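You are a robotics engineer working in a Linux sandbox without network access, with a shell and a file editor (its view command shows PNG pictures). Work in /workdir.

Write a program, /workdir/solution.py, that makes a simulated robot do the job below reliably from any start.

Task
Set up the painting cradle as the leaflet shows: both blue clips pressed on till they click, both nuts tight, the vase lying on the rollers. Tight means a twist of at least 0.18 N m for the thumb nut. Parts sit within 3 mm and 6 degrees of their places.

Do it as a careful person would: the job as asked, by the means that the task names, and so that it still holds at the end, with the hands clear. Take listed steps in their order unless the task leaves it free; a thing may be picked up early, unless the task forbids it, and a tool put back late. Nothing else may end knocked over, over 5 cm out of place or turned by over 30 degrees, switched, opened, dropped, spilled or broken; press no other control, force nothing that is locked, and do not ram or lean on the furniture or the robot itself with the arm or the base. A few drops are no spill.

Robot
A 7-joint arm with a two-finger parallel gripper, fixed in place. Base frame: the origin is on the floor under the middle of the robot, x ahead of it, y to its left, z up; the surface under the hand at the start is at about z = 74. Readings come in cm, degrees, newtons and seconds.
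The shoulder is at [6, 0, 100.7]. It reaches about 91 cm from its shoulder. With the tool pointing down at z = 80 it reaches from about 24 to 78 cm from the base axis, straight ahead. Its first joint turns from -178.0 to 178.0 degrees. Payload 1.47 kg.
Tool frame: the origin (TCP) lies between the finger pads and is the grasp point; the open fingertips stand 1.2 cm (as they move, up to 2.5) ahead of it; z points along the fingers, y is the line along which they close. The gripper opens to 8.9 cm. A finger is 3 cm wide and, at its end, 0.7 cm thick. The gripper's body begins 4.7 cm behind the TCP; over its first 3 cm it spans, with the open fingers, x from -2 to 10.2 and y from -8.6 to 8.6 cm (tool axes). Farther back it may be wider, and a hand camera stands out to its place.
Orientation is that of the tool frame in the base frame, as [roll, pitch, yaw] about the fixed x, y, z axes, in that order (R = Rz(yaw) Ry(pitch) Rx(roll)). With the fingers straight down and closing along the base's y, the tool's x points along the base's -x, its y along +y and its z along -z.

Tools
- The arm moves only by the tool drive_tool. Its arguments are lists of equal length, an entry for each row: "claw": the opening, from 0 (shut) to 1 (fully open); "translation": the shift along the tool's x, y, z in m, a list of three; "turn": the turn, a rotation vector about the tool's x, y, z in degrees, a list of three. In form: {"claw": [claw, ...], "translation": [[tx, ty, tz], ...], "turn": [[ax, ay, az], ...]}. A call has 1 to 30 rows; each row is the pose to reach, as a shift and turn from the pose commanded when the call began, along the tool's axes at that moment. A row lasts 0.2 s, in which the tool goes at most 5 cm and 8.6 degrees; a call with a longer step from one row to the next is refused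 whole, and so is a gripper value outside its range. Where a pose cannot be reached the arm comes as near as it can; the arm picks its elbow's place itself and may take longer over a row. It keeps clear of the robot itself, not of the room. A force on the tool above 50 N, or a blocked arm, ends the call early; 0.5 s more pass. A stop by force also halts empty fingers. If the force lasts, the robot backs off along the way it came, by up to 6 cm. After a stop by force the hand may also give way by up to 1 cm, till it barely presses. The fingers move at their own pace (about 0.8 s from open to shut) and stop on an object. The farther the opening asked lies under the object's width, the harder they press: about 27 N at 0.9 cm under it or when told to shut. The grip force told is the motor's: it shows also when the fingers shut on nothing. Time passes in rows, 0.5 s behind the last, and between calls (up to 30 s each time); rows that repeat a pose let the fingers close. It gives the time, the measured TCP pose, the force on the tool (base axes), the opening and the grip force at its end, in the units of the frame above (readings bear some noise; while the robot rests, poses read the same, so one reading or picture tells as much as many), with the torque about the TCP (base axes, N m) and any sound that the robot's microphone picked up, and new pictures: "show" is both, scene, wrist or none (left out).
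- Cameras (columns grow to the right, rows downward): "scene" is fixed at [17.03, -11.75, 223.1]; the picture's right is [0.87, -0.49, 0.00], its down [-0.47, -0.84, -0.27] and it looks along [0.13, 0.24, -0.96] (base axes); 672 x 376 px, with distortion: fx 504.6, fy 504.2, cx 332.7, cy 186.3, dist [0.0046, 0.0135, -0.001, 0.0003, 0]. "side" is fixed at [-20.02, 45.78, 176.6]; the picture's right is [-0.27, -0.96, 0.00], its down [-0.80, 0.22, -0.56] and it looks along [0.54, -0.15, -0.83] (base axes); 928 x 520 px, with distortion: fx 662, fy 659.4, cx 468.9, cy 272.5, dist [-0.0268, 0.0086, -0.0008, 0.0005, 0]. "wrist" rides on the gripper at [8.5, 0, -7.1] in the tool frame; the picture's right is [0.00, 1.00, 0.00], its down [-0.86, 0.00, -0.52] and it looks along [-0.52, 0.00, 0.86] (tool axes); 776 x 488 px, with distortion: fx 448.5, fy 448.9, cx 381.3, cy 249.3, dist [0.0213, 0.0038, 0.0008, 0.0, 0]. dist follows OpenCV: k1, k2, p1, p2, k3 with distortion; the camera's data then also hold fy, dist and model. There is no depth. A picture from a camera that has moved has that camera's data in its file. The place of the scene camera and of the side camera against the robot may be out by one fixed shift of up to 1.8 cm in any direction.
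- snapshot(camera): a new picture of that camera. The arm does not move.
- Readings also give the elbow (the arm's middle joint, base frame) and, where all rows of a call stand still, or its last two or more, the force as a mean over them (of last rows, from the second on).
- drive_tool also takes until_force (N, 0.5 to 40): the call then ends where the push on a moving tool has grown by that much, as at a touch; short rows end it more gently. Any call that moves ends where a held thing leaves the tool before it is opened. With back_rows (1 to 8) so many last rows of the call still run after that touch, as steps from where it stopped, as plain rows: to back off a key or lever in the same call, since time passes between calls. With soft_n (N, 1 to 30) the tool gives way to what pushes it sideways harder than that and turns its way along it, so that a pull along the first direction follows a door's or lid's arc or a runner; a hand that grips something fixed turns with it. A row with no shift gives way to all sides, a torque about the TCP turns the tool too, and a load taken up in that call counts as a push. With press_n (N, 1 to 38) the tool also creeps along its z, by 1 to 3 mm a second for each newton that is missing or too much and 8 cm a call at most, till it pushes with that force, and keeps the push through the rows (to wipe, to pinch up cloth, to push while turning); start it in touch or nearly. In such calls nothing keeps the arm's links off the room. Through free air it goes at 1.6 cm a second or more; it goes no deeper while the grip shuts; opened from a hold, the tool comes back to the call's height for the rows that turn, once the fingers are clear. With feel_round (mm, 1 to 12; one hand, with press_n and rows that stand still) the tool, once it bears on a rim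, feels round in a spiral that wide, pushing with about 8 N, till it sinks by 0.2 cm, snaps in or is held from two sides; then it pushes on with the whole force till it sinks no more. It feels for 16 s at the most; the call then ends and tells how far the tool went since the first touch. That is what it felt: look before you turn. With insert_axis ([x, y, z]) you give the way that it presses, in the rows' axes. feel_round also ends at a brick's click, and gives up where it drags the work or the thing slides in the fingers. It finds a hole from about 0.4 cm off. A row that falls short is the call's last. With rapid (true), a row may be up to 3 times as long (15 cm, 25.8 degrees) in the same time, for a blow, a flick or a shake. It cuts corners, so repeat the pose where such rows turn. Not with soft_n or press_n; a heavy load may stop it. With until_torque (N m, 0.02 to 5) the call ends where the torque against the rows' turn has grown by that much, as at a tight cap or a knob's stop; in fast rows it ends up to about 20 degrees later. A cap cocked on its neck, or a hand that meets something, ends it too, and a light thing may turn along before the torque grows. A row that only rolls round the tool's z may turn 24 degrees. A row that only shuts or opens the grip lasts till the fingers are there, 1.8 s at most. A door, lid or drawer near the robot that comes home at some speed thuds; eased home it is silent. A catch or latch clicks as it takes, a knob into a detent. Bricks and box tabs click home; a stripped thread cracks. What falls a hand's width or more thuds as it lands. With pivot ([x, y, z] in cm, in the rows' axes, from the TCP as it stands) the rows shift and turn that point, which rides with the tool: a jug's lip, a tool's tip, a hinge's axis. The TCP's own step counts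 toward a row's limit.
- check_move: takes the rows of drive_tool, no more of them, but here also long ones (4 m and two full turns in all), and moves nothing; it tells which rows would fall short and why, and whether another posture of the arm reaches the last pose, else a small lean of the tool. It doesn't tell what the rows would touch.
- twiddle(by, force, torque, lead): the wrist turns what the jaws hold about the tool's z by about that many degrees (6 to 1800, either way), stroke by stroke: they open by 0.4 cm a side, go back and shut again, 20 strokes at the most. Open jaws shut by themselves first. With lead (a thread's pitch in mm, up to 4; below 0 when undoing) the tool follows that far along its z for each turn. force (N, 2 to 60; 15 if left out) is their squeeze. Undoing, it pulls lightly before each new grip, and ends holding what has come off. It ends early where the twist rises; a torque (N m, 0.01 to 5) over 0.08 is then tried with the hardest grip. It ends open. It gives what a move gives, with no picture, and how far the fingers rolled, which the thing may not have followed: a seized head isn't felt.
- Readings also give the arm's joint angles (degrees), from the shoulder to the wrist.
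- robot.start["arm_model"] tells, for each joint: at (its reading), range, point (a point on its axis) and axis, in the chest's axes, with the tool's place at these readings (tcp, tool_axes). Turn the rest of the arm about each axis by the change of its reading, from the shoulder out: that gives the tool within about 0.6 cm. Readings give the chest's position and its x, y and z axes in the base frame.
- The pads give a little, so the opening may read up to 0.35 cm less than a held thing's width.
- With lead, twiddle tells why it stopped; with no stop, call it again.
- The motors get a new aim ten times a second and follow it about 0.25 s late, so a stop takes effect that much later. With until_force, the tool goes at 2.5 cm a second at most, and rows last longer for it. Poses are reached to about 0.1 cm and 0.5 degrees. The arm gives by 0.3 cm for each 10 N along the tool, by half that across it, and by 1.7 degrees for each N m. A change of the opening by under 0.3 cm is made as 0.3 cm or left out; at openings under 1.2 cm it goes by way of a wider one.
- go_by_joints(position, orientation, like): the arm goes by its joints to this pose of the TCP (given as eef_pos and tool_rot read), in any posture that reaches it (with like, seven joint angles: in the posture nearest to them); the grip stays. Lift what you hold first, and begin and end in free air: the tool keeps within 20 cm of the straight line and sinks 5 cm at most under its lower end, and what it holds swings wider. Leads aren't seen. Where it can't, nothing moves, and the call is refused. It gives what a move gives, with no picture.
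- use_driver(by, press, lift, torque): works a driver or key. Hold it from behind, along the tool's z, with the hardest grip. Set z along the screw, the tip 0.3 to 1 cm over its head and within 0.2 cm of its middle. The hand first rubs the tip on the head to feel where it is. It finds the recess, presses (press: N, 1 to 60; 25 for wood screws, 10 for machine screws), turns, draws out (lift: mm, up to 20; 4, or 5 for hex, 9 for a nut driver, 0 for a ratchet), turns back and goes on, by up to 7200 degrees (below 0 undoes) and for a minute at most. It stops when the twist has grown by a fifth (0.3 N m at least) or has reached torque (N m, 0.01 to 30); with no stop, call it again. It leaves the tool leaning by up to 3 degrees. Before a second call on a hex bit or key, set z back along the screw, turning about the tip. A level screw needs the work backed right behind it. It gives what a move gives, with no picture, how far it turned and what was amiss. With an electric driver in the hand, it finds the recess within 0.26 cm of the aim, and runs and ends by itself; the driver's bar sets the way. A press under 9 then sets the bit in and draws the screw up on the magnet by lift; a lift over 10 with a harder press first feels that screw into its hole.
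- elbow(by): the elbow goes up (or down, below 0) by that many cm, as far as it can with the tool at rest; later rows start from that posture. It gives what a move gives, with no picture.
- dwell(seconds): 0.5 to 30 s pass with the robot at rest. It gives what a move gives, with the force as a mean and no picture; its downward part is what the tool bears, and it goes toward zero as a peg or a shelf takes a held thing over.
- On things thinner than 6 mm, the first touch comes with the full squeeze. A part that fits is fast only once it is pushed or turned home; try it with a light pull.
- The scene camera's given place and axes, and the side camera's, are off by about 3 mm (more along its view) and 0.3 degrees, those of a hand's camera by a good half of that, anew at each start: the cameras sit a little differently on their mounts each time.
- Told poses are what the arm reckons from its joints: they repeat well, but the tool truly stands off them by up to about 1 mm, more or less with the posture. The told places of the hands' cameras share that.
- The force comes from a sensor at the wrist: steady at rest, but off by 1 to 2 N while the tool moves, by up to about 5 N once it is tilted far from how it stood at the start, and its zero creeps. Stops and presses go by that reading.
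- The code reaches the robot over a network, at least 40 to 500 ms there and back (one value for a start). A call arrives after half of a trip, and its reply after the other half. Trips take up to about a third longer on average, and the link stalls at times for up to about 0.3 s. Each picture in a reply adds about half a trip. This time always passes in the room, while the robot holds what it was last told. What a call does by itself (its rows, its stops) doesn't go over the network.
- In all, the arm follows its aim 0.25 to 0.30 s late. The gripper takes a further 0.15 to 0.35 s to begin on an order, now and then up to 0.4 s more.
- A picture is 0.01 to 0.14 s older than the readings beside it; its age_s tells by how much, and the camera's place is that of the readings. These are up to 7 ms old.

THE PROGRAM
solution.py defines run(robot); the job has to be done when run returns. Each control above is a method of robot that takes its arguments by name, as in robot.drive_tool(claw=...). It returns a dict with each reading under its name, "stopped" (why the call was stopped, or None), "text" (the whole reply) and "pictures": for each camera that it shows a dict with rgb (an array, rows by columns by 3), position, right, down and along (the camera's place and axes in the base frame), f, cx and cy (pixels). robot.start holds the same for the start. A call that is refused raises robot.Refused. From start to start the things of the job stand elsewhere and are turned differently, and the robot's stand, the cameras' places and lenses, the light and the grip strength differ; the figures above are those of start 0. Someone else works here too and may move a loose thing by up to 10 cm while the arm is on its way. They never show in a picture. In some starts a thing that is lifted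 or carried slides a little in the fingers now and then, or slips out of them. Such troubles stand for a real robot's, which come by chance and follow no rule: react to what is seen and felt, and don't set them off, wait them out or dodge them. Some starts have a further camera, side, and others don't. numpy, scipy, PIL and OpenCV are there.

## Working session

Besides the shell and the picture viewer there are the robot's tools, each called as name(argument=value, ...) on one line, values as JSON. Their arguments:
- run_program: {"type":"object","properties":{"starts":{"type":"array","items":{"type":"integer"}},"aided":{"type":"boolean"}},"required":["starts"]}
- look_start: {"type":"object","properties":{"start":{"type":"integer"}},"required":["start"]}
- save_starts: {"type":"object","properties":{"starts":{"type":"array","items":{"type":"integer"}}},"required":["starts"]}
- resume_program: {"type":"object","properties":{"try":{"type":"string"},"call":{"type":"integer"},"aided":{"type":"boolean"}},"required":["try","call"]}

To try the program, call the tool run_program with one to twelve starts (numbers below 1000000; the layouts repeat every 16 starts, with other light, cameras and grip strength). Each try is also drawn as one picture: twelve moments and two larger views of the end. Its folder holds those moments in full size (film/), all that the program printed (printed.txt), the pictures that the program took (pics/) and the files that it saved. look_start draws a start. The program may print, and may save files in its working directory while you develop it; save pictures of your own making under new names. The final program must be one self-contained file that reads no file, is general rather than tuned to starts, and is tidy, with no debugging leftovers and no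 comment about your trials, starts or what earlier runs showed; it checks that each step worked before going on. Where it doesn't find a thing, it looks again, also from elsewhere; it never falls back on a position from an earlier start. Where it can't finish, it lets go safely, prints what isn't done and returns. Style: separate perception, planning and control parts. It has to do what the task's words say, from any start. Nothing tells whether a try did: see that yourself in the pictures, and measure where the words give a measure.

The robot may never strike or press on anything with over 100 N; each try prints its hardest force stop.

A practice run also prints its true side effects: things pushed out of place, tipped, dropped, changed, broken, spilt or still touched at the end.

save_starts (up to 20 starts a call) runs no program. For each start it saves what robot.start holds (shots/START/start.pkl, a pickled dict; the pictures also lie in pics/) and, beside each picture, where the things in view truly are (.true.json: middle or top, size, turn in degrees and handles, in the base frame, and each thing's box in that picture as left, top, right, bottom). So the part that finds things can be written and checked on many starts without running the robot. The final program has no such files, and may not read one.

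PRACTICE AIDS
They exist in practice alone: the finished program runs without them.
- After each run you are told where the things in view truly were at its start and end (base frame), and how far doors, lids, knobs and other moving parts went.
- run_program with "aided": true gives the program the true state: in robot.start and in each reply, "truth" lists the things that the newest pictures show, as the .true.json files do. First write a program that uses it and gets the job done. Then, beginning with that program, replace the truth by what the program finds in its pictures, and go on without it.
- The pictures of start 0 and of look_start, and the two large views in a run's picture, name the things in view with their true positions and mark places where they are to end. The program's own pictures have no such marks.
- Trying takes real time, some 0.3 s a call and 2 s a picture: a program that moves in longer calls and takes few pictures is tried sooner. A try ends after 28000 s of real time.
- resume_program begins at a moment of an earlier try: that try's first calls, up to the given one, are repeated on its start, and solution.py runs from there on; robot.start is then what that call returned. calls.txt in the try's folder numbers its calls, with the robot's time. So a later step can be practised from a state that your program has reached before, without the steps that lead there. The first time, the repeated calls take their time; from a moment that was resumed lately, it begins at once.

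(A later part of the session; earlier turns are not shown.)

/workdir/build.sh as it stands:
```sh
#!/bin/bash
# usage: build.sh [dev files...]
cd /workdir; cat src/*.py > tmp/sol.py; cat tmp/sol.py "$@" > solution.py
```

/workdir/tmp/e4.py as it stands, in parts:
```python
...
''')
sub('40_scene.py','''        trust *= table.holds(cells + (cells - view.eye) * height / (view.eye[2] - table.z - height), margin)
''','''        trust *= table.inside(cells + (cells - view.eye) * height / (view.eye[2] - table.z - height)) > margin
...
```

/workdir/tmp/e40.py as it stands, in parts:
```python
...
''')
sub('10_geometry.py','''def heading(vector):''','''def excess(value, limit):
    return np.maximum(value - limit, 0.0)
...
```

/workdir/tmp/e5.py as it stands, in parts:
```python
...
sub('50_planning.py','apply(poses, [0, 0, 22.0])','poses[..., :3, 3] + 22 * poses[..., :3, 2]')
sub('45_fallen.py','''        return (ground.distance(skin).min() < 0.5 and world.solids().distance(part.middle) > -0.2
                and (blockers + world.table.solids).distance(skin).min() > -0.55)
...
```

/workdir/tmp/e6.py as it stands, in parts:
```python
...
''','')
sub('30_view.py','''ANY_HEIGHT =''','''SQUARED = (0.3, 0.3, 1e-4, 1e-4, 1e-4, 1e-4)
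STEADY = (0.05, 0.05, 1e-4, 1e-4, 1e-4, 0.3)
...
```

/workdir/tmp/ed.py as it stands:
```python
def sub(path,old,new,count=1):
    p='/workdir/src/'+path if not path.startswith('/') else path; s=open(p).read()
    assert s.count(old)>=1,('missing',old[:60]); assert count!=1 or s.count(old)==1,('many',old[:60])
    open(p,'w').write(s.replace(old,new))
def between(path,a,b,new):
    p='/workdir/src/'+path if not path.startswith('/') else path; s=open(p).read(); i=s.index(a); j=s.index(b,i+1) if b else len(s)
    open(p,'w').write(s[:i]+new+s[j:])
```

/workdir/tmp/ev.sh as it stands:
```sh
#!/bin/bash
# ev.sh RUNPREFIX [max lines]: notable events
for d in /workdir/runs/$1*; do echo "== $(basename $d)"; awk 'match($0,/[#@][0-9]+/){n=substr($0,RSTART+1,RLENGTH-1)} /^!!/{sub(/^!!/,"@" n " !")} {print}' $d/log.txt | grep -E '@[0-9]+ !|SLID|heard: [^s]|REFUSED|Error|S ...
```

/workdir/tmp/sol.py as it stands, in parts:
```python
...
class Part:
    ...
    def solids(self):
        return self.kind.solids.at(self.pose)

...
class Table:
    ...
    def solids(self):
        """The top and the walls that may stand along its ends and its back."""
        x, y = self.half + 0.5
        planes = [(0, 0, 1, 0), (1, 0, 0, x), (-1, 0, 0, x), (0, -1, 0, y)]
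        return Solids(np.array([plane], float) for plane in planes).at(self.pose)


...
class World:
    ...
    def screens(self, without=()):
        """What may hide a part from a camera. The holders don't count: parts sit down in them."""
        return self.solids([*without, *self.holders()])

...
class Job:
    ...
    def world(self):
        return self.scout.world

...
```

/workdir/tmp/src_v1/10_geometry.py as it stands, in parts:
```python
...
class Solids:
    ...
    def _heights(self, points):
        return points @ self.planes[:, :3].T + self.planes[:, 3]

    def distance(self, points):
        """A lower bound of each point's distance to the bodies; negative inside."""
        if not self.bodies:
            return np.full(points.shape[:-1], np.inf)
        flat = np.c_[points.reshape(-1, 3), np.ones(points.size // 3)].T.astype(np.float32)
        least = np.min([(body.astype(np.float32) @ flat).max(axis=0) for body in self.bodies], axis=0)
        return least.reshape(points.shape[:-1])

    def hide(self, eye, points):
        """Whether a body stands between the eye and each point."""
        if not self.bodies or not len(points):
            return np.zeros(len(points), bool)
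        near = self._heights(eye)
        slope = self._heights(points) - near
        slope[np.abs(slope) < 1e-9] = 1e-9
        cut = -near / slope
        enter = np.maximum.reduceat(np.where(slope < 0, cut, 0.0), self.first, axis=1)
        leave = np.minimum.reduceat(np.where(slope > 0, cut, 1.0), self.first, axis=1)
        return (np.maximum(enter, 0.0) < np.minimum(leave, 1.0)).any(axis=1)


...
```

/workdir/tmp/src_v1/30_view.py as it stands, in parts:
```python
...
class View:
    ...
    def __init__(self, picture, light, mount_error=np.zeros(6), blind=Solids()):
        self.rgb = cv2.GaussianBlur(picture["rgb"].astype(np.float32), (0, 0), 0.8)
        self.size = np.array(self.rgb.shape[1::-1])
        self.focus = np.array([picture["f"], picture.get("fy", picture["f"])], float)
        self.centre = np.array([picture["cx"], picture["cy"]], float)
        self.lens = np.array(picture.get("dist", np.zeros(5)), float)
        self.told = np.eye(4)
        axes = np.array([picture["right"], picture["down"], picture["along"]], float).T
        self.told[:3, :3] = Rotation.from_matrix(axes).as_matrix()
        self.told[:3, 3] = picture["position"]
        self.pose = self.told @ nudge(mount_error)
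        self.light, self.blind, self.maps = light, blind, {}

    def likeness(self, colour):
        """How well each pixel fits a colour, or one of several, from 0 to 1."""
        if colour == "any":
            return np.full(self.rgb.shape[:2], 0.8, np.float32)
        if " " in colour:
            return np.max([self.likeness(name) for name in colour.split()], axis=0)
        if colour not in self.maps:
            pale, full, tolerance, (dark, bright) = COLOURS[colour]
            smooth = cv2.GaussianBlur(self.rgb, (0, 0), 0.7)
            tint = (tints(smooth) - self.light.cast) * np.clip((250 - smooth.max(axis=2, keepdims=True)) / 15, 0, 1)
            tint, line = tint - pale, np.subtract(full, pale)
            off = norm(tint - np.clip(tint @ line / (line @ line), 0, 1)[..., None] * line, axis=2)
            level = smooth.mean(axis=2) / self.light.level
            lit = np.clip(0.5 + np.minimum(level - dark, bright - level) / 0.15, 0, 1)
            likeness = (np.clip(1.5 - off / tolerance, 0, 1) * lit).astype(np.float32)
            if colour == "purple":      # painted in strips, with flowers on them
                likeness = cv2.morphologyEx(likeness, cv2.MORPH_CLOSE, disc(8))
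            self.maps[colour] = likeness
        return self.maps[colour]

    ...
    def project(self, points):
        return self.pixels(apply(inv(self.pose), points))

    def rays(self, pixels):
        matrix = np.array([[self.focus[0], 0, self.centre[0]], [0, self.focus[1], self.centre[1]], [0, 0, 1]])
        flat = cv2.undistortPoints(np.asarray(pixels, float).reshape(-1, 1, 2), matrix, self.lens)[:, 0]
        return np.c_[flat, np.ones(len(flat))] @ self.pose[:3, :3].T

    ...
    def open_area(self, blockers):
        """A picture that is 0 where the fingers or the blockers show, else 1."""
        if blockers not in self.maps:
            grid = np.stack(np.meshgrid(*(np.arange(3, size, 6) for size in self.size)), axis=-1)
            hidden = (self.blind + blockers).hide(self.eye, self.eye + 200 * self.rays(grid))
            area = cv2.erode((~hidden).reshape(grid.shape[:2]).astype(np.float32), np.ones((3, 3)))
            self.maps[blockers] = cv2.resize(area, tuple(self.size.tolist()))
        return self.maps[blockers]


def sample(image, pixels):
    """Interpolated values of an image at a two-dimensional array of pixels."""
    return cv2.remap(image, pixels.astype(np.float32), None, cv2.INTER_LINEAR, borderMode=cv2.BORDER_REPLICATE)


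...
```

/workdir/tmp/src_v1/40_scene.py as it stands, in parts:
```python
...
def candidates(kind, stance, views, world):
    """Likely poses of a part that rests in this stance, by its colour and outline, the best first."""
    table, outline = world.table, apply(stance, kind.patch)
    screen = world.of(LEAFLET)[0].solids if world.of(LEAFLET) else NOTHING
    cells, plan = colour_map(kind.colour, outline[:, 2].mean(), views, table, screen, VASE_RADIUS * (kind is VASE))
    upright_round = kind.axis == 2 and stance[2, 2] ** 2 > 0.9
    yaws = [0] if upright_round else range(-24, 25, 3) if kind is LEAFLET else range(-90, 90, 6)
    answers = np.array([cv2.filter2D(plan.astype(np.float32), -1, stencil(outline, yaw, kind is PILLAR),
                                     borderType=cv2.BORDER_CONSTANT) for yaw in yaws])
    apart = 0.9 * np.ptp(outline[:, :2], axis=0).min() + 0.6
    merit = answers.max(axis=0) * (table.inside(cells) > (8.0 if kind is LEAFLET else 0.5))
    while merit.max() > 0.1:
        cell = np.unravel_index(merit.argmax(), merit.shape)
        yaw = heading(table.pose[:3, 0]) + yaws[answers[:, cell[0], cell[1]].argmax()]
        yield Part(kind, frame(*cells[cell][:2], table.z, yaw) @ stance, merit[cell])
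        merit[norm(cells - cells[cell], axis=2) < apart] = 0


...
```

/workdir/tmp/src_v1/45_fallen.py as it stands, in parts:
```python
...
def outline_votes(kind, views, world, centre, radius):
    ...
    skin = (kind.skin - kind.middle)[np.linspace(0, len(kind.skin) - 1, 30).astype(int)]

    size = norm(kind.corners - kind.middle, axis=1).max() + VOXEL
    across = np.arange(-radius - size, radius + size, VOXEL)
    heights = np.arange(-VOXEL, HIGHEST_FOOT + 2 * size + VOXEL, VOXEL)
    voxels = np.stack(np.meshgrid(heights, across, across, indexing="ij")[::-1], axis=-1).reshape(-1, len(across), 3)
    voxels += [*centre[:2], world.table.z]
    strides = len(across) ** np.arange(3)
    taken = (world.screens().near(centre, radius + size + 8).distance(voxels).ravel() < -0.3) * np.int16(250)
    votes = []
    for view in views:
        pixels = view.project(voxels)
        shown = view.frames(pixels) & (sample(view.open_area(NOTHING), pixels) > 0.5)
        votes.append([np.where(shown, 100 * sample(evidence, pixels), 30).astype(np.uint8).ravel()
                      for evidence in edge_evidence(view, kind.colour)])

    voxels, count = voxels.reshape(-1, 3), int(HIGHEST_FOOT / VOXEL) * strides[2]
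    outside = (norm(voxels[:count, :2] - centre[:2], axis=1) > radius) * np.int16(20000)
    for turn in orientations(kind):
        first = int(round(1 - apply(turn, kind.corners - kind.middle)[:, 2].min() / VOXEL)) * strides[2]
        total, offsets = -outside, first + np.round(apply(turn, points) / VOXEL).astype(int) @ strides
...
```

```bash
cd /workdir/tmp; python - <<'E'
from ed import *
sub('30_view.py','''        self.light, self.blind, self.maps = light, blind, {}
''','''        self.light, self.blind, self.maps, self.areas = light, blind, {}, {}
''')
sub('30_view.py','''            self.maps[colour] = likeness
''','''            self.maps = dict([*self.maps.items(), (colour, likeness)][-2:])     # they take much memory
''')
between('30_view.py','''        if blockers not in self.maps:''','''def sample(''','''        if blockers not in self.areas:
            grid = np.stack(np.meshgrid(*(np.arange(3, size, 6) for size in self.size)), axis=-1)
            hidden = (self.blind + blockers).hide(self.eye, self.eye + 200 * self.rays(grid))
            self.areas[blockers] = cv2.erode((~hidden).reshape(grid.shape[:2]).astype(np.float32), np.ones((3, 3)))
        return cv2.resize(self.areas[blockers], tuple(self.size.tolist()))


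''')
sub('45_fallen.py','''    taken = (world.screens().near(centre, radius + size + 8).distance(voxels).ravel() < -0.3) * np.int16(250)
    votes = []
    for view in views:
        pixels = view.project(voxels)
''','''    solids, slabs = world.screens().near(centre, radius + size + 8), np.array_split(voxels, 40)
    taken = np.concatenate([solids.distance(slab) < -0.3 for slab in slabs]).ravel() * np.int16(250)
    votes = []
    for view in views:
        pixels = np.concatenate([view.project(slab).astype(np.float32) for slab in slabs])
''')
sub('40_scene.py','''    answers = np.array([cv2.filter2D(''','''    answers = np.array([cv2.filter2D(''')
sub('10_geometry.py','''        near = self._heights(eye)
''','''        if len(points) > 1000:
            return np.concatenate([self.hide(eye, half) for half in np.array_split(points, 2)])
        near = self._heights(eye)
''')
E
cd ..; ./build.sh; cd tmp; export OMP_NUM_THREADS=1 OPENBLAS_NUM_THREADS=1; for m in survey plan "hand rest" "rubber roller"; do python t55.py "$m" | paste -sd' '; done
```

```text
import 81 views 177 17 1271.9419 survey 268 MB 12.5 s
import 81 views 177 plan 193 MB 4.8 s
import 81 views 177 ([31.403, 18.227, 74.636], np.float32(0.6808649)) hand rest 331 MB 27.5 s
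import 81 views 177 ([21.836, 41.165, 76.258], np.float32(0.5530936)) rubber roller 256 MB 10.5 s
```

```bash
cd /workdir; ./build.sh dev_log.py; rm -rf runs/042_start40[0-46-8] runs/042_start410; (for i in $(seq 1 400); do free -m | awk '/Mem/{print $3}'; sleep 3; done > tmp/mem.txt &)
```

```text
(no output)
```

run_program(starts=[400,401,402,403,404,406,407,408,410,412,413,414], aided=true)

```text
start 400: the program ran to its end; ended at 1052 s after 309 calls; force stops 0; side effects: none; picture: runs/043_start400/film.png
truly, at the start (base frame, cm): cradle base middle [42.4, 31.1, 79.0], turned -45.0 degrees; drip pan middle [60.0, 10.8, 74.9], turned 131.0 degrees; slotted cheek middle [29.7, 65.9, 78.0], turned -44.0 degrees; rubber roller middle [19.2, 49.1, 76.2], turned -48.0 degrees; rest pillar middle [66.1, -5.8, 76.9], turned -177.0 degrees; slotted cheek middle [34.0, 61.7, 78.0], turned -44.0 degrees; rubber roller middle [23.3, 52.8, 76.2], turned -48.0 degrees; rest pillar middle [39.4, 12.1, 76.9], turned 1.0 degrees; hand rest middle [29.1, 25.0, 74.6], turned -55.0 degrees; brush cup middle [60.4, -3.4, 76.4], turned -157.0 degrees; half painted vase middle [74.7, 21.6, 80.0], turned 177.0 degrees; keeper clip middle [21.4, 75.4, 74.9], turned -9.0 degrees; thumb nut middle [43.3, 8.7, 74.9], turned 105.0 degrees; keeper clip middle [15.7, 40.6, 74.9], turned -167.0 degrees; thumb nut middle [48.7, 6.1, 74.9], turned -146.0 degrees; roller holder middle [21.3, 51.0, 74.7], turned -48.0 degrees
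truly, at the end (base frame, cm): cradle base middle [42.4, 31.1, 79.0], turned -45.0 degrees; drip pan middle [44.0, 32.6, 75.9], turned 135.0 degrees; slotted cheek middle [49.3, 27.4, 78.2], turned -45.0 degrees; rubber roller middle [45.5, 34.3, 79.6], turned -45.0 degrees; rest pillar middle [30.2, 34.4, 78.9], turned -110.0 degrees; slotted cheek middle [38.7, 38.0, 78.2], turned -45.0 degrees; rubber roller middle [42.5, 31.2, 79.6], turned -45.0 degrees; rest pillar middle [45.8, 18.9, 78.9], turned -3.0 degrees; hand rest middle [38.1, 26.7, 82.4], turned -45.0 degrees; brush cup middle [53.9, 25.4, 77.4], turned -174.0 degrees; half painted vase middle [44.0, 32.7, 82.8], turned 45.0 degrees; keeper clip middle [49.3, 27.4, 80.7], turned -44.0 degrees; thumb nut middle [45.8, 19.0, 83.9], turned 31.0 degrees; keeper clip middle [38.7, 38.0, 80.7], turned 135.0 degrees; thumb nut middle [30.3, 34.5, 83.9], turned -45.0 degrees; leaflet middle [58.0, 47.6, 87.3], turned -47.0 degrees
notes [223, 309]

start 401: the program ran to its end; ended at 1047 s after 309 calls; force stops 0; side effects: none; picture: runs/043_start401/film.png
truly, at the start (base frame, cm): cradle base middle [42.4, 31.1, 79.0], turned -45.0 degrees; drip pan middle [66.2, 18.4, 74.9], turned -33.0 degrees; slotted cheek middle [25.1, 67.7, 78.0], turned -41.0 degrees; rubber roller middle [21.3, 47.5, 76.2], turned -45.0 degrees; rest pillar middle [79.6, 19.0, 76.9], turned -146.0 degrees; slotted cheek middle [29.6, 63.7, 78.0], turned -41.0 degrees; rubber roller middle [16.0, 42.3, 75.4], turned 127.0 degrees; rest pillar middle [62.0, 13.0, 76.9], turned -24.0 degrees; hand rest middle [23.9, 24.3, 74.6], turned 137.0 degrees; brush cup middle [71.2, 3.6, 76.4], turned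 -16.0 degrees; half painted vase middle [71.4, -8.8, 80.0], turned 127.0 degrees; keeper clip middle [16.5, 77.9, 74.9], turned 18.0 degrees; thumb nut middle [42.2, 11.1, 74.9], turned -176.0 degrees; keeper clip middle [2.7, 50.8, 74.9], turned -104.0 degrees; thumb nut middle [78.7, 5.3, 74.9], turned 80.0 degrees
truly, at the end (base frame, cm): cradle base middle [42.4, 31.1, 79.0], turned -45.0 degrees; drip pan middle [44.1, 32.7, 75.9], turned -45.0 degrees; slotted cheek middle [49.3, 27.3, 78.2], turned -45.0 degrees; rubber roller middle [45.5, 34.2, 79.6], turned -45.0 degrees; rest pillar middle [45.9, 19.0, 78.9], turned 129.0 degrees; slotted cheek middle [38.7, 38.0, 78.2], turned -45.0 degrees; rubber roller middle [42.4, 31.1, 79.6], turned -45.0 degrees; rest pillar middle [30.3, 34.5, 78.9], turned 18.0 degrees; hand rest middle [38.0, 26.7, 82.4], turned 135.0 degrees; brush cup middle [53.9, 25.4, 77.4], turned -39.0 degrees; half painted vase middle [44.0, 32.6, 82.7], turned 45.0 degrees; keeper clip middle [49.3, 27.3, 80.7], turned -44.0 degrees; thumb nut middle [30.3, 34.5, 83.9], turned -83.0 degrees; keeper clip middle [38.7, 38.0, 80.7], turned 135.0 degrees; thumb nut middle [45.8, 19.0, 83.9], turned 1.0 degrees; leaflet middle [60.0, 48.7, 87.3], turned -45.0 degrees
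notes [309]

start 402: the program ran to its end; ended at 1089 s after 392 calls; force stops 0; side effects: none; picture: runs/043_start402/film.png
truly, at the start (base frame, cm): cradle base middle [47.0, 22.0, 79.0], turned -90.0 degrees; drip pan middle [45.4, -27.3, 74.9], turned 86.0 degrees; slotted cheek middle [59.5, 56.2, 78.0], turned -78.0 degrees; rubber roller middle [30.9, 42.1, 75.4], turned -67.0 degrees; rest pillar middle [37.1, -2.7, 76.9], turned -25.0 degrees; slotted cheek middle [60.7, 50.4, 78.0], turned -78.0 degrees; rubber roller middle [46.9, 50.3, 76.2], turned -76.0 degrees; rest pillar middle [47.6, 0.1, 76.9], turned -100.0 degrees; hand rest middle [30.4, 16.5, 74.6], turned -81.0 degrees; brush cup middle [77.2, -7.6, 76.4], turned -166.0 degrees; half painted vase middle [53.5, -5.3, 80.0], turned -86.0 degrees; keeper clip middle [50.0, 64.0, 74.9], turned 95.0 degrees; thumb nut middle [51.6, -13.5, 74.9], turned -114.0 degrees; keeper clip middle [54.4, 70.9, 74.9], turned 133.0 degrees; thumb nut middle [43.6, -7.7, 74.9], turned -162.0 degrees; leaflet middle [70.3, 21.0, 87.3], turned -89.0 degrees
truly, at the end (base frame, cm): cradle base middle [47.0, 22.0, 79.0], turned -90.0 degrees; drip pan middle [49.2, 22.0, 75.9], turned 90.0 degrees; slotted cheek middle [49.3, 14.5, 78.2], turned 90.0 degrees; rubber roller middle [51.4, 22.1, 79.6], turned -89.0 degrees; rest pillar middle [40.9, 11.0, 78.9], turned -66.0 degrees; slotted cheek middle [49.2, 29.5, 78.2], turned -90.0 degrees; rubber roller middle [47.1, 22.0, 79.6], turned -90.0 degrees; rest pillar middle [40.7, 32.9, 78.9], turned -56.0 degrees; hand rest middle [40.9, 21.9, 82.4], turned -90.0 degrees; brush cup middle [77.2, -7.6, 76.4], turned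 -166.0 degrees; half painted vase middle [53.5, -5.3, 80.0], turned -86.0 degrees; keeper clip middle [49.2, 29.5, 80.7], turned -90.0 degrees; thumb nut middle [40.8, 33.0, 83.9], turned -63.0 degrees; keeper clip middle [49.3, 14.5, 80.7], turned 90.0 degrees; thumb nut middle [40.1, -38.7, 75.0], turned -90.0 degrees; leaflet middle [70.3, 21.0, 87.3], turned -89.0 degrees
Stopped: the thumb nut is nowhere to be seen
Not done: thumb nut, brush cup, vase
notes [265, 391, 392]

start 403: the program ran to its end; ended at 1064 s after 331 calls; force stops 0; side effects: none; picture: runs/043_start403/film.png
truly, at the start (base frame, cm): cradle base middle [31.7, 43.0, 79.0], turned 133.0 degrees; drip pan middle [71.6, 16.3, 74.9], turned -129.0 degrees; slotted cheek middle [31.1, 81.5, 78.0], turned -45.0 degrees; rubber roller middle [11.2, 59.4, 76.2], turned -45.0 degrees; rest pillar middle [54.9, 23.2, 76.9], turned 173.0 degrees; slotted cheek middle [35.3, 77.3, 78.0], turned -45.0 degrees; rubber roller middle [15.1, 63.4, 76.2], turned -45.0 degrees; rest pillar middle [40.9, 25.3, 76.9], turned -147.0 degrees; hand rest middle [16.4, 34.7, 74.6], turned 150.0 degrees; brush cup middle [47.2, 20.6, 76.4], turned 87.0 degrees; half painted vase middle [67.0, 31.8, 80.0], turned -56.0 degrees; keeper clip middle [-6.5, 63.8, 74.9], turned 114.0 degrees; thumb nut middle [52.9, 10.3, 74.9], turned -162.0 degrees; keeper clip middle [0.8, 47.9, 74.9], turned -152.0 degrees; thumb nut middle [55.1, -3.1, 74.9], turned 51.0 degrees; roller holder middle [13.1, 61.4, 74.7], turned -45.0 degrees
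truly, at the end (base frame, cm): cradle base middle [31.7, 43.0, 79.0], turned 133.0 degrees; drip pan middle [30.0, 41.3, 75.9], turned -47.0 degrees; slotted cheek middle [25.0, 47.0, 78.2], turned -47.0 degrees; rubber roller middle [31.7, 43.0, 79.6], turned -47.0 degrees; rest pillar middle [43.7, 39.1, 78.9], turned 171.0 degrees; slotted cheek middle [35.2, 36.0, 78.2], turned 133.0 degrees; rubber roller middle [28.4, 40.1, 79.6], turned -47.0 degrees; rest pillar middle [28.7, 55.2, 78.9], turned -119.0 degrees; hand rest middle [36.1, 47.2, 82.4], turned 133.0 degrees; brush cup middle [20.5, 49.1, 77.4], turned 178.0 degrees; half painted vase middle [30.2, 41.4, 82.7], turned 45.0 degrees; keeper clip middle [35.2, 36.0, 80.7], turned 133.0 degrees; thumb nut middle [43.7, 39.2, 83.9], turned -177.0 degrees; keeper clip middle [25.0, 47.0, 80.7], turned 133.0 degrees; thumb nut middle [28.7, 55.3, 83.9], turned 90.0 degrees; leaflet middle [50.2, 53.9, 87.3], turned -45.0 degrees
notes [276, 331]

start 404: the program ran to its end; ended at 992 s after 313 calls; force stops 0; side effects: none; picture: runs/043_start404/film.png
truly, at the start (base frame, cm): cradle base middle [47.0, -3.0, 79.0], turned -90.0 degrees; drip pan middle [55.8, -27.7, 74.9], turned 90.0 degrees; slotted cheek middle [68.2, 25.1, 78.0], turned -71.0 degrees; rubber roller middle [44.1, 22.7, 76.2], turned -90.0 degrees; rest pillar middle [71.4, -38.4, 76.9], turned -70.0 degrees; slotted cheek middle [70.1, 19.4, 78.0], turned -71.0 degrees; rubber roller middle [49.8, 22.7, 76.2], turned -90.0 degrees; rest pillar middle [66.1, -41.9, 76.9], turned 86.0 degrees; hand rest middle [31.1, 6.6, 74.6], turned 110.0 degrees; brush cup middle [39.2, -30.9, 76.4], turned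 1.0 degrees; half painted vase middle [32.4, -20.7, 80.0], turned 13.0 degrees; keeper clip middle [45.9, 48.3, 74.9], turned 102.0 degrees; thumb nut middle [34.0, -14.4, 74.9], turned -81.0 degrees; keeper clip middle [33.1, 27.9, 74.9], turned 116.0 degrees; thumb nut middle [39.7, -24.6, 74.9], turned 159.0 degrees; roller holder middle [46.9, 22.7, 74.7], turned -90.0 degrees
truly, at the end (base frame, cm): cradle base middle [47.0, -3.0, 79.0], turned -90.0 degrees; drip pan middle [49.2, -2.9, 75.9], turned 90.0 degrees; slotted cheek middle [49.2, 4.5, 78.2], turned -90.0 degrees; rubber roller middle [51.5, -3.0, 79.6], turned -90.0 degrees; rest pillar middle [40.8, -14.0, 78.9], turned 3.0 degrees; slotted cheek middle [49.2, -10.5, 78.2], turned -90.0 degrees; rubber roller middle [47.0, -3.0, 79.6], turned -90.0 degrees; rest pillar middle [40.8, 8.0, 78.9], turned 170.0 degrees; hand rest middle [40.8, -3.0, 82.4], turned 90.0 degrees; brush cup middle [51.0, -15.1, 77.4], turned -22.0 degrees; half painted vase middle [49.2, -2.9, 82.8], turned 180.0 degrees; keeper clip middle [49.2, 4.5, 80.7], turned 90.0 degrees; thumb nut middle [40.8, -14.0, 83.9], turned -48.0 degrees; keeper clip middle [49.2, -10.5, 80.7], turned 90.0 degrees; thumb nut middle [40.8, 8.0, 83.9], turned -169.0 degrees; leaflet middle [72.3, -8.8, 87.3], turned -90.0 degrees
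notes [313]

start 406: the program ran to its end; ended at 1105 s after 335 calls; force stops 0; side effects: none; picture: runs/043_start406/film.png
truly, at the start (base frame, cm): cradle base middle [37.7, 40.8, 79.0], turned 127.0 degrees; drip pan middle [62.9, 7.3, 74.9], turned 130.0 degrees; slotted cheek middle [21.7, 74.1, 78.0], turned -21.0 degrees; rubber roller middle [2.5, 55.6, 75.4], turned 159.0 degrees; rest pillar middle [69.6, 32.9, 76.9], turned -98.0 degrees; slotted cheek middle [27.3, 71.9, 78.0], turned -21.0 degrees; rubber roller middle [18.9, 59.9, 76.2], turned -46.0 degrees; rest pillar middle [54.4, 17.6, 76.9], turned -133.0 degrees; hand rest middle [18.4, 35.4, 74.6], turned -64.0 degrees; brush cup middle [32.1, 21.2, 76.4], turned 134.0 degrees; half painted vase middle [47.8, 13.9, 80.0], turned 77.0 degrees; keeper clip middle [6.8, 80.1, 74.9], turned -135.0 degrees; thumb nut middle [53.1, 25.7, 74.9], turned 49.0 degrees; keeper clip middle [5.6, 67.8, 74.9], turned -19.0 degrees; thumb nut middle [60.2, 22.9, 74.9], turned -146.0 degrees; roller holder middle [16.9, 57.9, 74.7], turned -46.0 degrees
truly, at the end (base frame, cm): cradle base middle [37.7, 40.8, 79.0], turned 127.0 degrees; drip pan middle [36.0, 39.5, 75.9], turned 127.0 degrees; slotted cheek middle [40.5, 33.5, 78.2], turned -53.0 degrees; rubber roller middle [37.6, 40.8, 79.6], turned 127.0 degrees; rest pillar middle [36.0, 53.2, 78.9], turned -100.0 degrees; slotted cheek middle [31.4, 45.5, 78.2], turned -53.0 degrees; rubber roller middle [34.2, 38.1, 79.6], turned -53.0 degrees; rest pillar middle [49.2, 35.7, 78.9], turned -116.0 degrees; hand rest middle [42.6, 44.5, 82.4], turned -53.0 degrees; brush cup middle [27.1, 48.0, 77.4], turned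 -155.0 degrees; half painted vase middle [36.0, 39.4, 82.8], turned 37.0 degrees; keeper clip middle [31.4, 45.5, 80.7], turned -53.0 degrees; thumb nut middle [36.0, 53.3, 83.9], turned 45.0 degrees; keeper clip middle [40.5, 33.5, 80.7], turned -53.0 degrees; thumb nut middle [49.3, 35.8, 83.9], turned -175.0 degrees; leaflet middle [52.9, 55.8, 87.3], turned -45.0 degrees
notes [47, 184, 335]

start 407: the program ran to its end; ended at 1004 s after 324 calls; force stops 0; side effects: none; picture: runs/043_start407/film.png
truly, at the start (base frame, cm): cradle base middle [47.0, 2.0, 79.0], turned -90.0 degrees; drip pan middle [35.7, -23.9, 74.9], turned -8.0 degrees; slotted cheek middle [61.0, 35.0, 78.0], turned -90.0 degrees; rubber roller middle [50.6, 50.0, 75.4], turned -20.0 degrees; rest pillar middle [27.6, -7.9, 76.9], turned 134.0 degrees; slotted cheek middle [61.0, 29.0, 78.0], turned -90.0 degrees; rubber roller middle [48.0, 30.9, 76.2], turned -109.0 degrees; rest pillar middle [56.0, -37.6, 76.9], turned -28.0 degrees; hand rest middle [32.8, 3.8, 74.6], turned -89.0 degrees; brush cup middle [73.7, -28.5, 76.4], turned 8.0 degrees; half painted vase middle [51.9, -22.3, 80.0], turned -5.0 degrees; keeper clip middle [30.8, 22.4, 74.9], turned 14.0 degrees; thumb nut middle [46.4, -34.7, 74.9], turned 12.0 degrees; keeper clip middle [63.0, 44.5, 74.9], turned -10.0 degrees; thumb nut middle [32.7, -37.1, 74.9], turned -161.0 degrees; roller holder middle [45.3, 31.8, 74.7], turned -109.0 degrees
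truly, at the end (base frame, cm): cradle base middle [47.0, 2.0, 79.0], turned -90.0 degrees; drip pan middle [49.2, 2.0, 75.9], turned -90.0 degrees; slotted cheek middle [49.2, 9.5, 78.2], turned -90.0 degrees; rubber roller middle [47.0, 1.9, 79.6], turned -90.0 degrees; rest pillar middle [40.8, -9.1, 78.9], turned 159.0 degrees; slotted cheek middle [49.2, -5.5, 78.2], turned -90.0 degrees; rubber roller middle [51.4, 2.0, 79.6], turned -90.0 degrees; rest pillar middle [40.9, 13.0, 78.9], turned 51.0 degrees; hand rest middle [40.8, 2.0, 82.4], turned -90.0 degrees; brush cup middle [51.0, -10.0, 77.4], turned -51.0 degrees; half painted vase middle [49.2, 2.1, 82.7], turned 180.0 degrees; keeper clip middle [49.2, -5.5, 80.7], turned -90.0 degrees; thumb nut middle [40.8, 13.0, 83.9], turned 117.0 degrees; keeper clip middle [49.2, 9.5, 80.7], turned -90.0 degrees; thumb nut middle [40.8, -9.0, 83.9], turned 143.0 degrees; leaflet middle [68.3, 3.2, 87.3], turned -87.0 degrees
notes [324]

start 408: the program ran to its end; ended at 1022 s after 335 calls; force stops 0; side effects: none; picture: runs/043_start408/film.png
truly, at the start (base frame, cm): cradle base middle [38.9, 34.7, 79.0], turned -45.0 degrees; drip pan middle [57.3, 20.4, 74.9], turned -56.0 degrees; slotted cheek middle [25.4, 67.1, 78.0], turned -44.0 degrees; rubber roller middle [-1.9, 64.6, 75.4], turned -131.0 degrees; rest pillar middle [28.4, 18.8, 76.9], turned -140.0 degrees; slotted cheek middle [29.8, 62.9, 78.0], turned -44.0 degrees; rubber roller middle [11.5, 41.0, 75.4], turned 146.0 degrees; rest pillar middle [52.9, 37.1, 76.9], turned -92.0 degrees; hand rest middle [29.8, 25.0, 74.6], turned -41.0 degrees; brush cup middle [73.6, 8.8, 76.4], turned -173.0 degrees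; half painted vase middle [72.9, 24.4, 80.0], turned 174.0 degrees; keeper clip middle [13.4, 71.0, 74.9], turned -53.0 degrees; thumb nut middle [46.3, 9.4, 74.9], turned 149.0 degrees; keeper clip middle [24.0, 78.3, 74.9], turned 19.0 degrees; thumb nut middle [48.0, 15.8, 74.9], turned -174.0 degrees; leaflet middle [56.5, 52.2, 87.3], turned -45.0 degrees
truly, at the end (base frame, cm): cradle base middle [38.9, 34.7, 79.0], turned -45.0 degrees; drip pan middle [40.4, 36.3, 75.9], turned -45.0 degrees; slotted cheek middle [45.7, 30.9, 78.2], turned -45.0 degrees; rubber roller middle [38.9, 34.6, 79.6], turned 135.0 degrees; rest pillar middle [42.3, 22.5, 78.9], turned -175.0 degrees; slotted cheek middle [35.1, 41.5, 78.2], turned -45.0 degrees; rubber roller middle [42.0, 37.8, 79.6], turned 135.0 degrees; rest pillar middle [26.7, 38.1, 78.9], turned -62.0 degrees; hand rest middle [34.5, 30.3, 82.4], turned -45.0 degrees; brush cup middle [50.3, 28.8, 77.4], turned 151.0 degrees; half painted vase middle [40.5, 36.2, 82.7], turned 45.0 degrees; keeper clip middle [35.1, 41.5, 80.7], turned -45.0 degrees; thumb nut middle [42.3, 22.5, 83.9], turned 75.0 degrees; keeper clip middle [45.7, 30.9, 80.7], turned 135.0 degrees; thumb nut middle [26.7, 38.0, 83.9], turned -136.0 degrees; leaflet middle [56.5, 52.2, 87.3], turned -45.0 degrees
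notes [181, 335]

start 410: the program ran to its end; ended at 1012 s after 300 calls; force stops 0; side effects: none; picture: runs/043_start410/film.png
truly, at the start (base frame, cm): cradle base middle [49.1, -2.1, 79.0], turned 86.0 degrees; drip pan middle [34.9, -35.0, 74.9], turned 85.0 degrees; slotted cheek middle [62.6, 28.3, 78.0], turned -89.0 degrees; rubber roller middle [43.7, 23.5, 76.2], turned -90.0 degrees; rest pillar middle [44.4, -47.9, 76.9], turned -177.0 degrees; slotted cheek middle [62.6, 22.3, 78.0], turned -89.0 degrees; rubber roller middle [34.9, 22.5, 75.4], turned -80.0 degrees; rest pillar middle [33.1, -17.3, 76.9], turned -120.0 degrees; hand rest middle [32.9, -1.0, 74.6], turned -99.0 degrees; brush cup middle [45.7, -24.2, 76.4], turned 94.0 degrees; half painted vase middle [48.3, -36.0, 80.0], turned 143.0 degrees; keeper clip middle [49.6, 38.8, 74.9], turned -48.0 degrees; thumb nut middle [35.7, -24.6, 74.9], turned -97.0 degrees; keeper clip middle [35.2, 41.9, 74.9], turned 30.0 degrees; thumb nut middle [56.5, -35.0, 74.9], turned 21.0 degrees
truly, at the end (base frame, cm): cradle base middle [49.1, -2.1, 79.0], turned 86.0 degrees; drip pan middle [46.9, -1.8, 75.9], turned 86.0 degrees; slotted cheek middle [47.5, 5.6, 78.2], turned -94.0 degrees; rubber roller middle [44.7, -1.8, 79.6], turned -94.0 degrees; rest pillar middle [54.5, -13.5, 78.9], turned -170.0 degrees; slotted cheek middle [46.4, -9.4, 78.2], turned -94.0 degrees; rubber roller middle [49.1, -2.1, 79.6], turned -94.0 degrees; rest pillar middle [56.1, 8.5, 78.9], turned -76.0 degrees; hand rest middle [55.3, -2.5, 82.4], turned -94.0 degrees; brush cup middle [46.0, 10.3, 77.4], turned -168.0 degrees; half painted vase middle [46.9, -2.0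, 82.7], turned 175.0 degrees; keeper clip middle [46.4, -9.4, 80.7], turned -94.0 degrees; thumb nut middle [56.1, 8.4, 83.9], turned -68.0 degrees; keeper clip middle [47.5, 5.6, 80.7], turned 86.0 degrees; thumb nut middle [54.5, -13.5, 83.9], turned 10.0 degrees; leaflet middle [71.9, -3.0, 87.3], turned -90.0 degrees
notes [300]

start 412: the program ran to its end; ended at 927 s after 296 calls; force stops 0; side effects: none; picture: runs/043_start412/film.png
truly, at the start (base frame, cm): cradle base middle [57.0, 2.0, 79.0], turned -90.0 degrees; drip pan middle [59.9, -42.2, 74.9], turned -5.0 degrees; slotted cheek middle [72.0, 34.0, 78.0], turned -85.0 degrees; rubber roller middle [54.3, 27.2, 76.2], turned -94.0 degrees; rest pillar middle [43.9, -20.7, 76.9], turned -3.0 degrees; slotted cheek middle [72.5, 28.0, 78.0], turned -85.0 degrees; rubber roller middle [51.3, 55.4, 75.4], turned 158.0 degrees; rest pillar middle [48.2, -29.6, 76.9], turned -30.0 degrees; hand rest middle [44.5, 5.8, 74.6], turned -92.0 degrees; brush cup middle [61.3, -21.0, 76.4], turned -72.0 degrees; half painted vase middle [74.0, -33.4, 80.0], turned -54.0 degrees; keeper clip middle [57.0, 42.1, 74.9], turned -150.0 degrees; thumb nut middle [69.0, -9.7, 74.9], turned 72.0 degrees; keeper clip middle [45.8, 40.6, 74.9], turned 107.0 degrees; thumb nut middle [52.9, -31.7, 74.9], turned 5.0 degrees
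truly, at the end (base frame, cm): cradle base middle [57.0, 2.0, 79.0], turned -90.0 degrees; drip pan middle [59.3, 1.9, 75.9], turned -90.0 degrees; slotted cheek middle [59.2, -5.5, 78.2], turned -90.0 degrees; rubber roller middle [57.0, 1.9, 79.6], turned -90.0 degrees; rest pillar middle [50.8, -9.0, 78.9], turned -10.0 degrees; slotted cheek middle [59.2, 9.5, 78.2], turned -90.0 degrees; rubber roller middle [61.4, 1.9, 79.6], turned 90.0 degrees; rest pillar middle [50.8, 13.0, 78.9], turned 24.0 degrees; hand rest middle [50.9, 2.0, 82.4], turned -90.0 degrees; brush cup middle [60.9, -10.1, 77.4], turned -113.0 degrees; half painted vase middle [59.2, 2.0, 82.8], turned 0.0 degrees; keeper clip middle [59.2, -5.5, 80.7], turned -90.0 degrees; thumb nut middle [50.8, -9.0, 83.9], turned 16.0 degrees; keeper clip middle [59.2, 9.5, 80.7], turned 90.0 degrees; thumb nut middle [50.8, 13.0, 83.9], turned 105.0 degrees; leaflet middle [81.9, 2.0, 87.3], turned -90.0 degrees
notes [296]

start 413: the program ran to its end; ended at 946 s after 300 calls; force stops 0; side effects: none; picture: runs/043_start413/film.png
truly, at the start (base frame, cm): cradle base middle [52.0, 2.0, 79.0], turned -90.0 degrees; drip pan middle [53.2, -42.5, 74.9], turned 167.0 degrees; slotted cheek middle [69.3, 31.0, 78.0], turned -82.0 degrees; rubber roller middle [37.1, 39.6, 75.4], turned -112.0 degrees; rest pillar middle [37.8, -23.5, 76.9], turned -128.0 degrees; slotted cheek middle [70.2, 25.1, 78.0], turned -82.0 degrees; rubber roller middle [55.4, 33.1, 76.2], turned -93.0 degrees; rest pillar middle [55.3, -33.4, 76.9], turned -55.0 degrees; hand rest middle [34.6, 8.8, 74.6], turned -95.0 degrees; brush cup middle [36.2, -33.7, 76.4], turned -16.0 degrees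; half painted vase middle [44.3, -19.9, 80.0], turned 3.0 degrees; keeper clip middle [74.2, 43.1, 74.9], turned -74.0 degrees; thumb nut middle [61.1, -35.7, 74.9], turned -175.0 degrees; keeper clip middle [43.7, 21.6, 74.9], turned -90.0 degrees; thumb nut middle [51.6, -27.5, 74.9], turned -21.0 degrees; roller holder middle [52.6, 33.2, 74.7], turned -93.0 degrees
truly, at the end (base frame, cm): cradle base middle [52.0, 2.0, 79.0], turned -90.0 degrees; drip pan middle [54.2, 2.1, 75.9], turned 90.0 degrees; slotted cheek middle [54.2, 9.5, 78.2], turned -90.0 degrees; rubber roller middle [56.4, 2.0, 79.6], turned -90.0 degrees; rest pillar middle [45.7, -9.0, 78.9], turned -123.0 degrees; slotted cheek middle [54.2, -5.5, 78.2], turned -90.0 degrees; rubber roller middle [52.0, 2.0, 79.6], turned 90.0 degrees; rest pillar middle [45.7, 13.0, 78.9], turned -7.0 degrees; hand rest middle [45.8, 2.1, 82.4], turned -90.0 degrees; brush cup middle [56.0, -10.1, 77.4], turned -34.0 degrees; half painted vase middle [54.2, 2.0, 82.7], turned 180.0 degrees; keeper clip middle [54.2, -5.5, 80.7], turned 90.0 degrees; thumb nut middle [45.8, -9.0, 83.9], turned 110.0 degrees; keeper clip middle [54.2, 9.5, 80.7], turned -90.0 degrees; thumb nut middle [45.8, 13.0, 83.9], turned 78.0 degrees; leaflet middle [74.5, -4.2, 87.3], turned -89.0 degrees
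notes [300]

start 414: the program ran to its end; ended at 1087 s after 344 calls; force stops 0; side effects: none; picture: runs/043_start414/film.png
truly, at the start (base frame, cm): cradle base middle [42.4, 31.1, 79.0], turned -45.0 degrees; drip pan middle [85.6, 20.7, 74.9], turned 168.0 degrees; slotted cheek middle [29.7, 67.4, 78.0], turned -33.0 degrees; rubber roller middle [24.3, 78.5, 75.4], turned 56.0 degrees; rest pillar middle [86.7, 4.0, 76.9], turned -150.0 degrees; slotted cheek middle [34.7, 64.2, 78.0], turned -33.0 degrees; rubber roller middle [25.0, 51.7, 76.2], turned -42.0 degrees; rest pillar middle [41.6, 9.0, 76.9], turned -15.0 degrees; hand rest middle [24.9, 26.6, 74.6], turned -57.0 degrees; brush cup middle [59.9, 15.6, 76.4], turned 145.0 degrees; half painted vase middle [69.3, 15.0, 80.0], turned 60.0 degrees; keeper clip middle [-1.7, 63.0, 74.9], turned 65.0 degrees; thumb nut middle [47.6, 10.5, 74.9], turned 68.0 degrees; keeper clip middle [6.3, 58.1, 74.9], turned -40.0 degrees; thumb nut middle [64.8, -6.5, 74.9], turned -172.0 degrees; leaflet middle [57.2, 47.3, 87.3], turned -44.0 degrees
truly, at the end (base frame, cm): cradle base middle [42.4, 31.1, 79.0], turned -45.0 degrees; drip pan middle [43.9, 32.8, 75.9], turned 136.0 degrees; slotted cheek middle [38.7, 38.0, 78.2], turned -45.0 degrees; rubber roller middle [45.6, 34.2, 79.6], turned 135.0 degrees; rest pillar middle [45.8, 18.9, 78.9], turned -42.0 degrees; slotted cheek middle [49.3, 27.4, 78.2], turned -45.0 degrees; rubber roller middle [42.4, 31.2, 79.6], turned -45.0 degrees; rest pillar middle [30.2, 34.5, 78.9], turned 34.0 degrees; hand rest middle [38.0, 26.8, 82.4], turned -45.0 degrees; brush cup middle [53.7, 25.4, 77.4], turned 86.0 degrees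; half painted vase middle [44.0, 32.7, 82.7], turned 45.0 degrees; keeper clip middle [49.3, 27.4, 80.7], turned 135.0 degrees; thumb nut middle [45.8, 19.0, 83.9], turned 16.0 degrees; keeper clip middle [38.7, 38.0, 80.7], turned -45.0 degrees; thumb nut middle [30.3, 34.5, 83.9], turned -53.0 degrees; leaflet middle [57.2, 47.3, 87.3], turned -44.0 degrees
notes [344]
```

```bash
cd /workdir; ls; ls runs | tail -30; wc -l src/*.py; cat build.sh; tmp/ev.sh 043 2>&1 | head -80
```

```text
build.sh
dev_drop.py
dev_force.py
dev_log.py
dev_mess.py
dev_resume.py
dev_scatter.py
dev_short.py
dev_survey.py
dev_thorough.py
dev_x.py
log.txt
pics
runs
shots
solution.py
src
start0
tmp
038_start311
038_start312
038_start313
038_start314
038_start315
039_start312
040_start312
041_start316
041_start317
041_start318
041_start319
041_start322
041_start326
041_start328
041_start334
042_start405
042_start409
042_start411
043_start400
043_start401
043_start402
043_start403
043_start404
043_start406
043_start407
043_start408
043_start410
043_start412
043_start413
043_start414
   231 src/10_geometry.py
   360 src/20_models.py
   231 src/30_view.py
   209 src/40_scene.py
   178 src/45_fallen.py
   531 src/50_planning.py
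   173 src/60_control.py
   171 src/65_scout.py
   285 src/70_job.py
  2369 total
#!/bin/bash
# usage: build.sh [dev files...]
cd /workdir; cat src/*.py > tmp/sol.py; cat tmp/sol.py "$@" > solution.py
== 043_start400
@223 ! nut does not show where it was|@234 6s FOUND nut [55.76 9.55 74.88] mytilt0 s1.00 err[-0.04 0.05 -0.02] 0.0 tilt0
== 043_start401

== 043_start402
@83 INHAND cheek off[-0.27 -0.02 0.23] tilt0 SLID|@263 tighten RESULT False|@265 ! nut is not fast|@276 5s None|@287 5s None|@315 5s None|@327 5s None|@339 5s None|@369 5s None|@380 5s None|@391 6s None|@391 ! Stopped: the nut is nowhere to be seen
== 043_start403
@51 INHAND pan off[-0.02 0.02 0.4 ] tilt0 SLID|@260 INHAND nut off[-0.01 -0.09 -0.33] tilt0 SLID|@276 ! cup: the part has left the fingers|@289 9s FOUND cup [31.01 23.43 76.43] mytilt0 s0.71 err[ 0.11 -0.07 0.03] 0.0 tilt0
== 043_start404
@67 INHAND cheek off[-0.17 0.14 0.15] tilt0 SLID|@83 INHAND cheek off[-0.09 0.19 0.14] tilt0 SLID
== 043_start406
@47 ! pan does not show where it was|@57 22s FOUND pan [70.16 2.37 74.93] mytilt0 s0.92 err[-0.04 -0.03 0.03] -0.2 tilt0|@184 ! clip: the part has left the fingers|@196 12s FOUND clip [ 1.87 65.25 74.92] mytilt0 s0.94 err[-0.13 -0.05 0.02] 0.0 tilt0
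== 043_start407

== 043_start408
@66 INHAND cheek off[-0.09 0.08 0.22] tilt0 SLID|@99 INHAND roller off[ 0.02 -0.04 0.27] tilt3 SLID|@123 INHAND roller off[-0.06 0.11 0.33] tilt6 SLID|@167 INHAND clip off[-0.06 0. 0.3 ] tilt0 SLID|@181 ! pillar does not show where it was|@192 6s FOUND pillar [52.78 37.04 77.08] mytilt0 s0.87 confirmed err[-0.12 -0.06 0.18] 0.0 tilt0
== 043_start410
@284 INHAND vase off[-0.25 0.01 -0.1 ] tilt90 SLID
== 043_start412

== 043_start413

== 043_start414
@227 INHAND pillar off[-0.12 0.02 0.29] tilt0 SLID|@243 INHAND hand off[ 0.06 -0.15 0.38] tilt3 SLID
```

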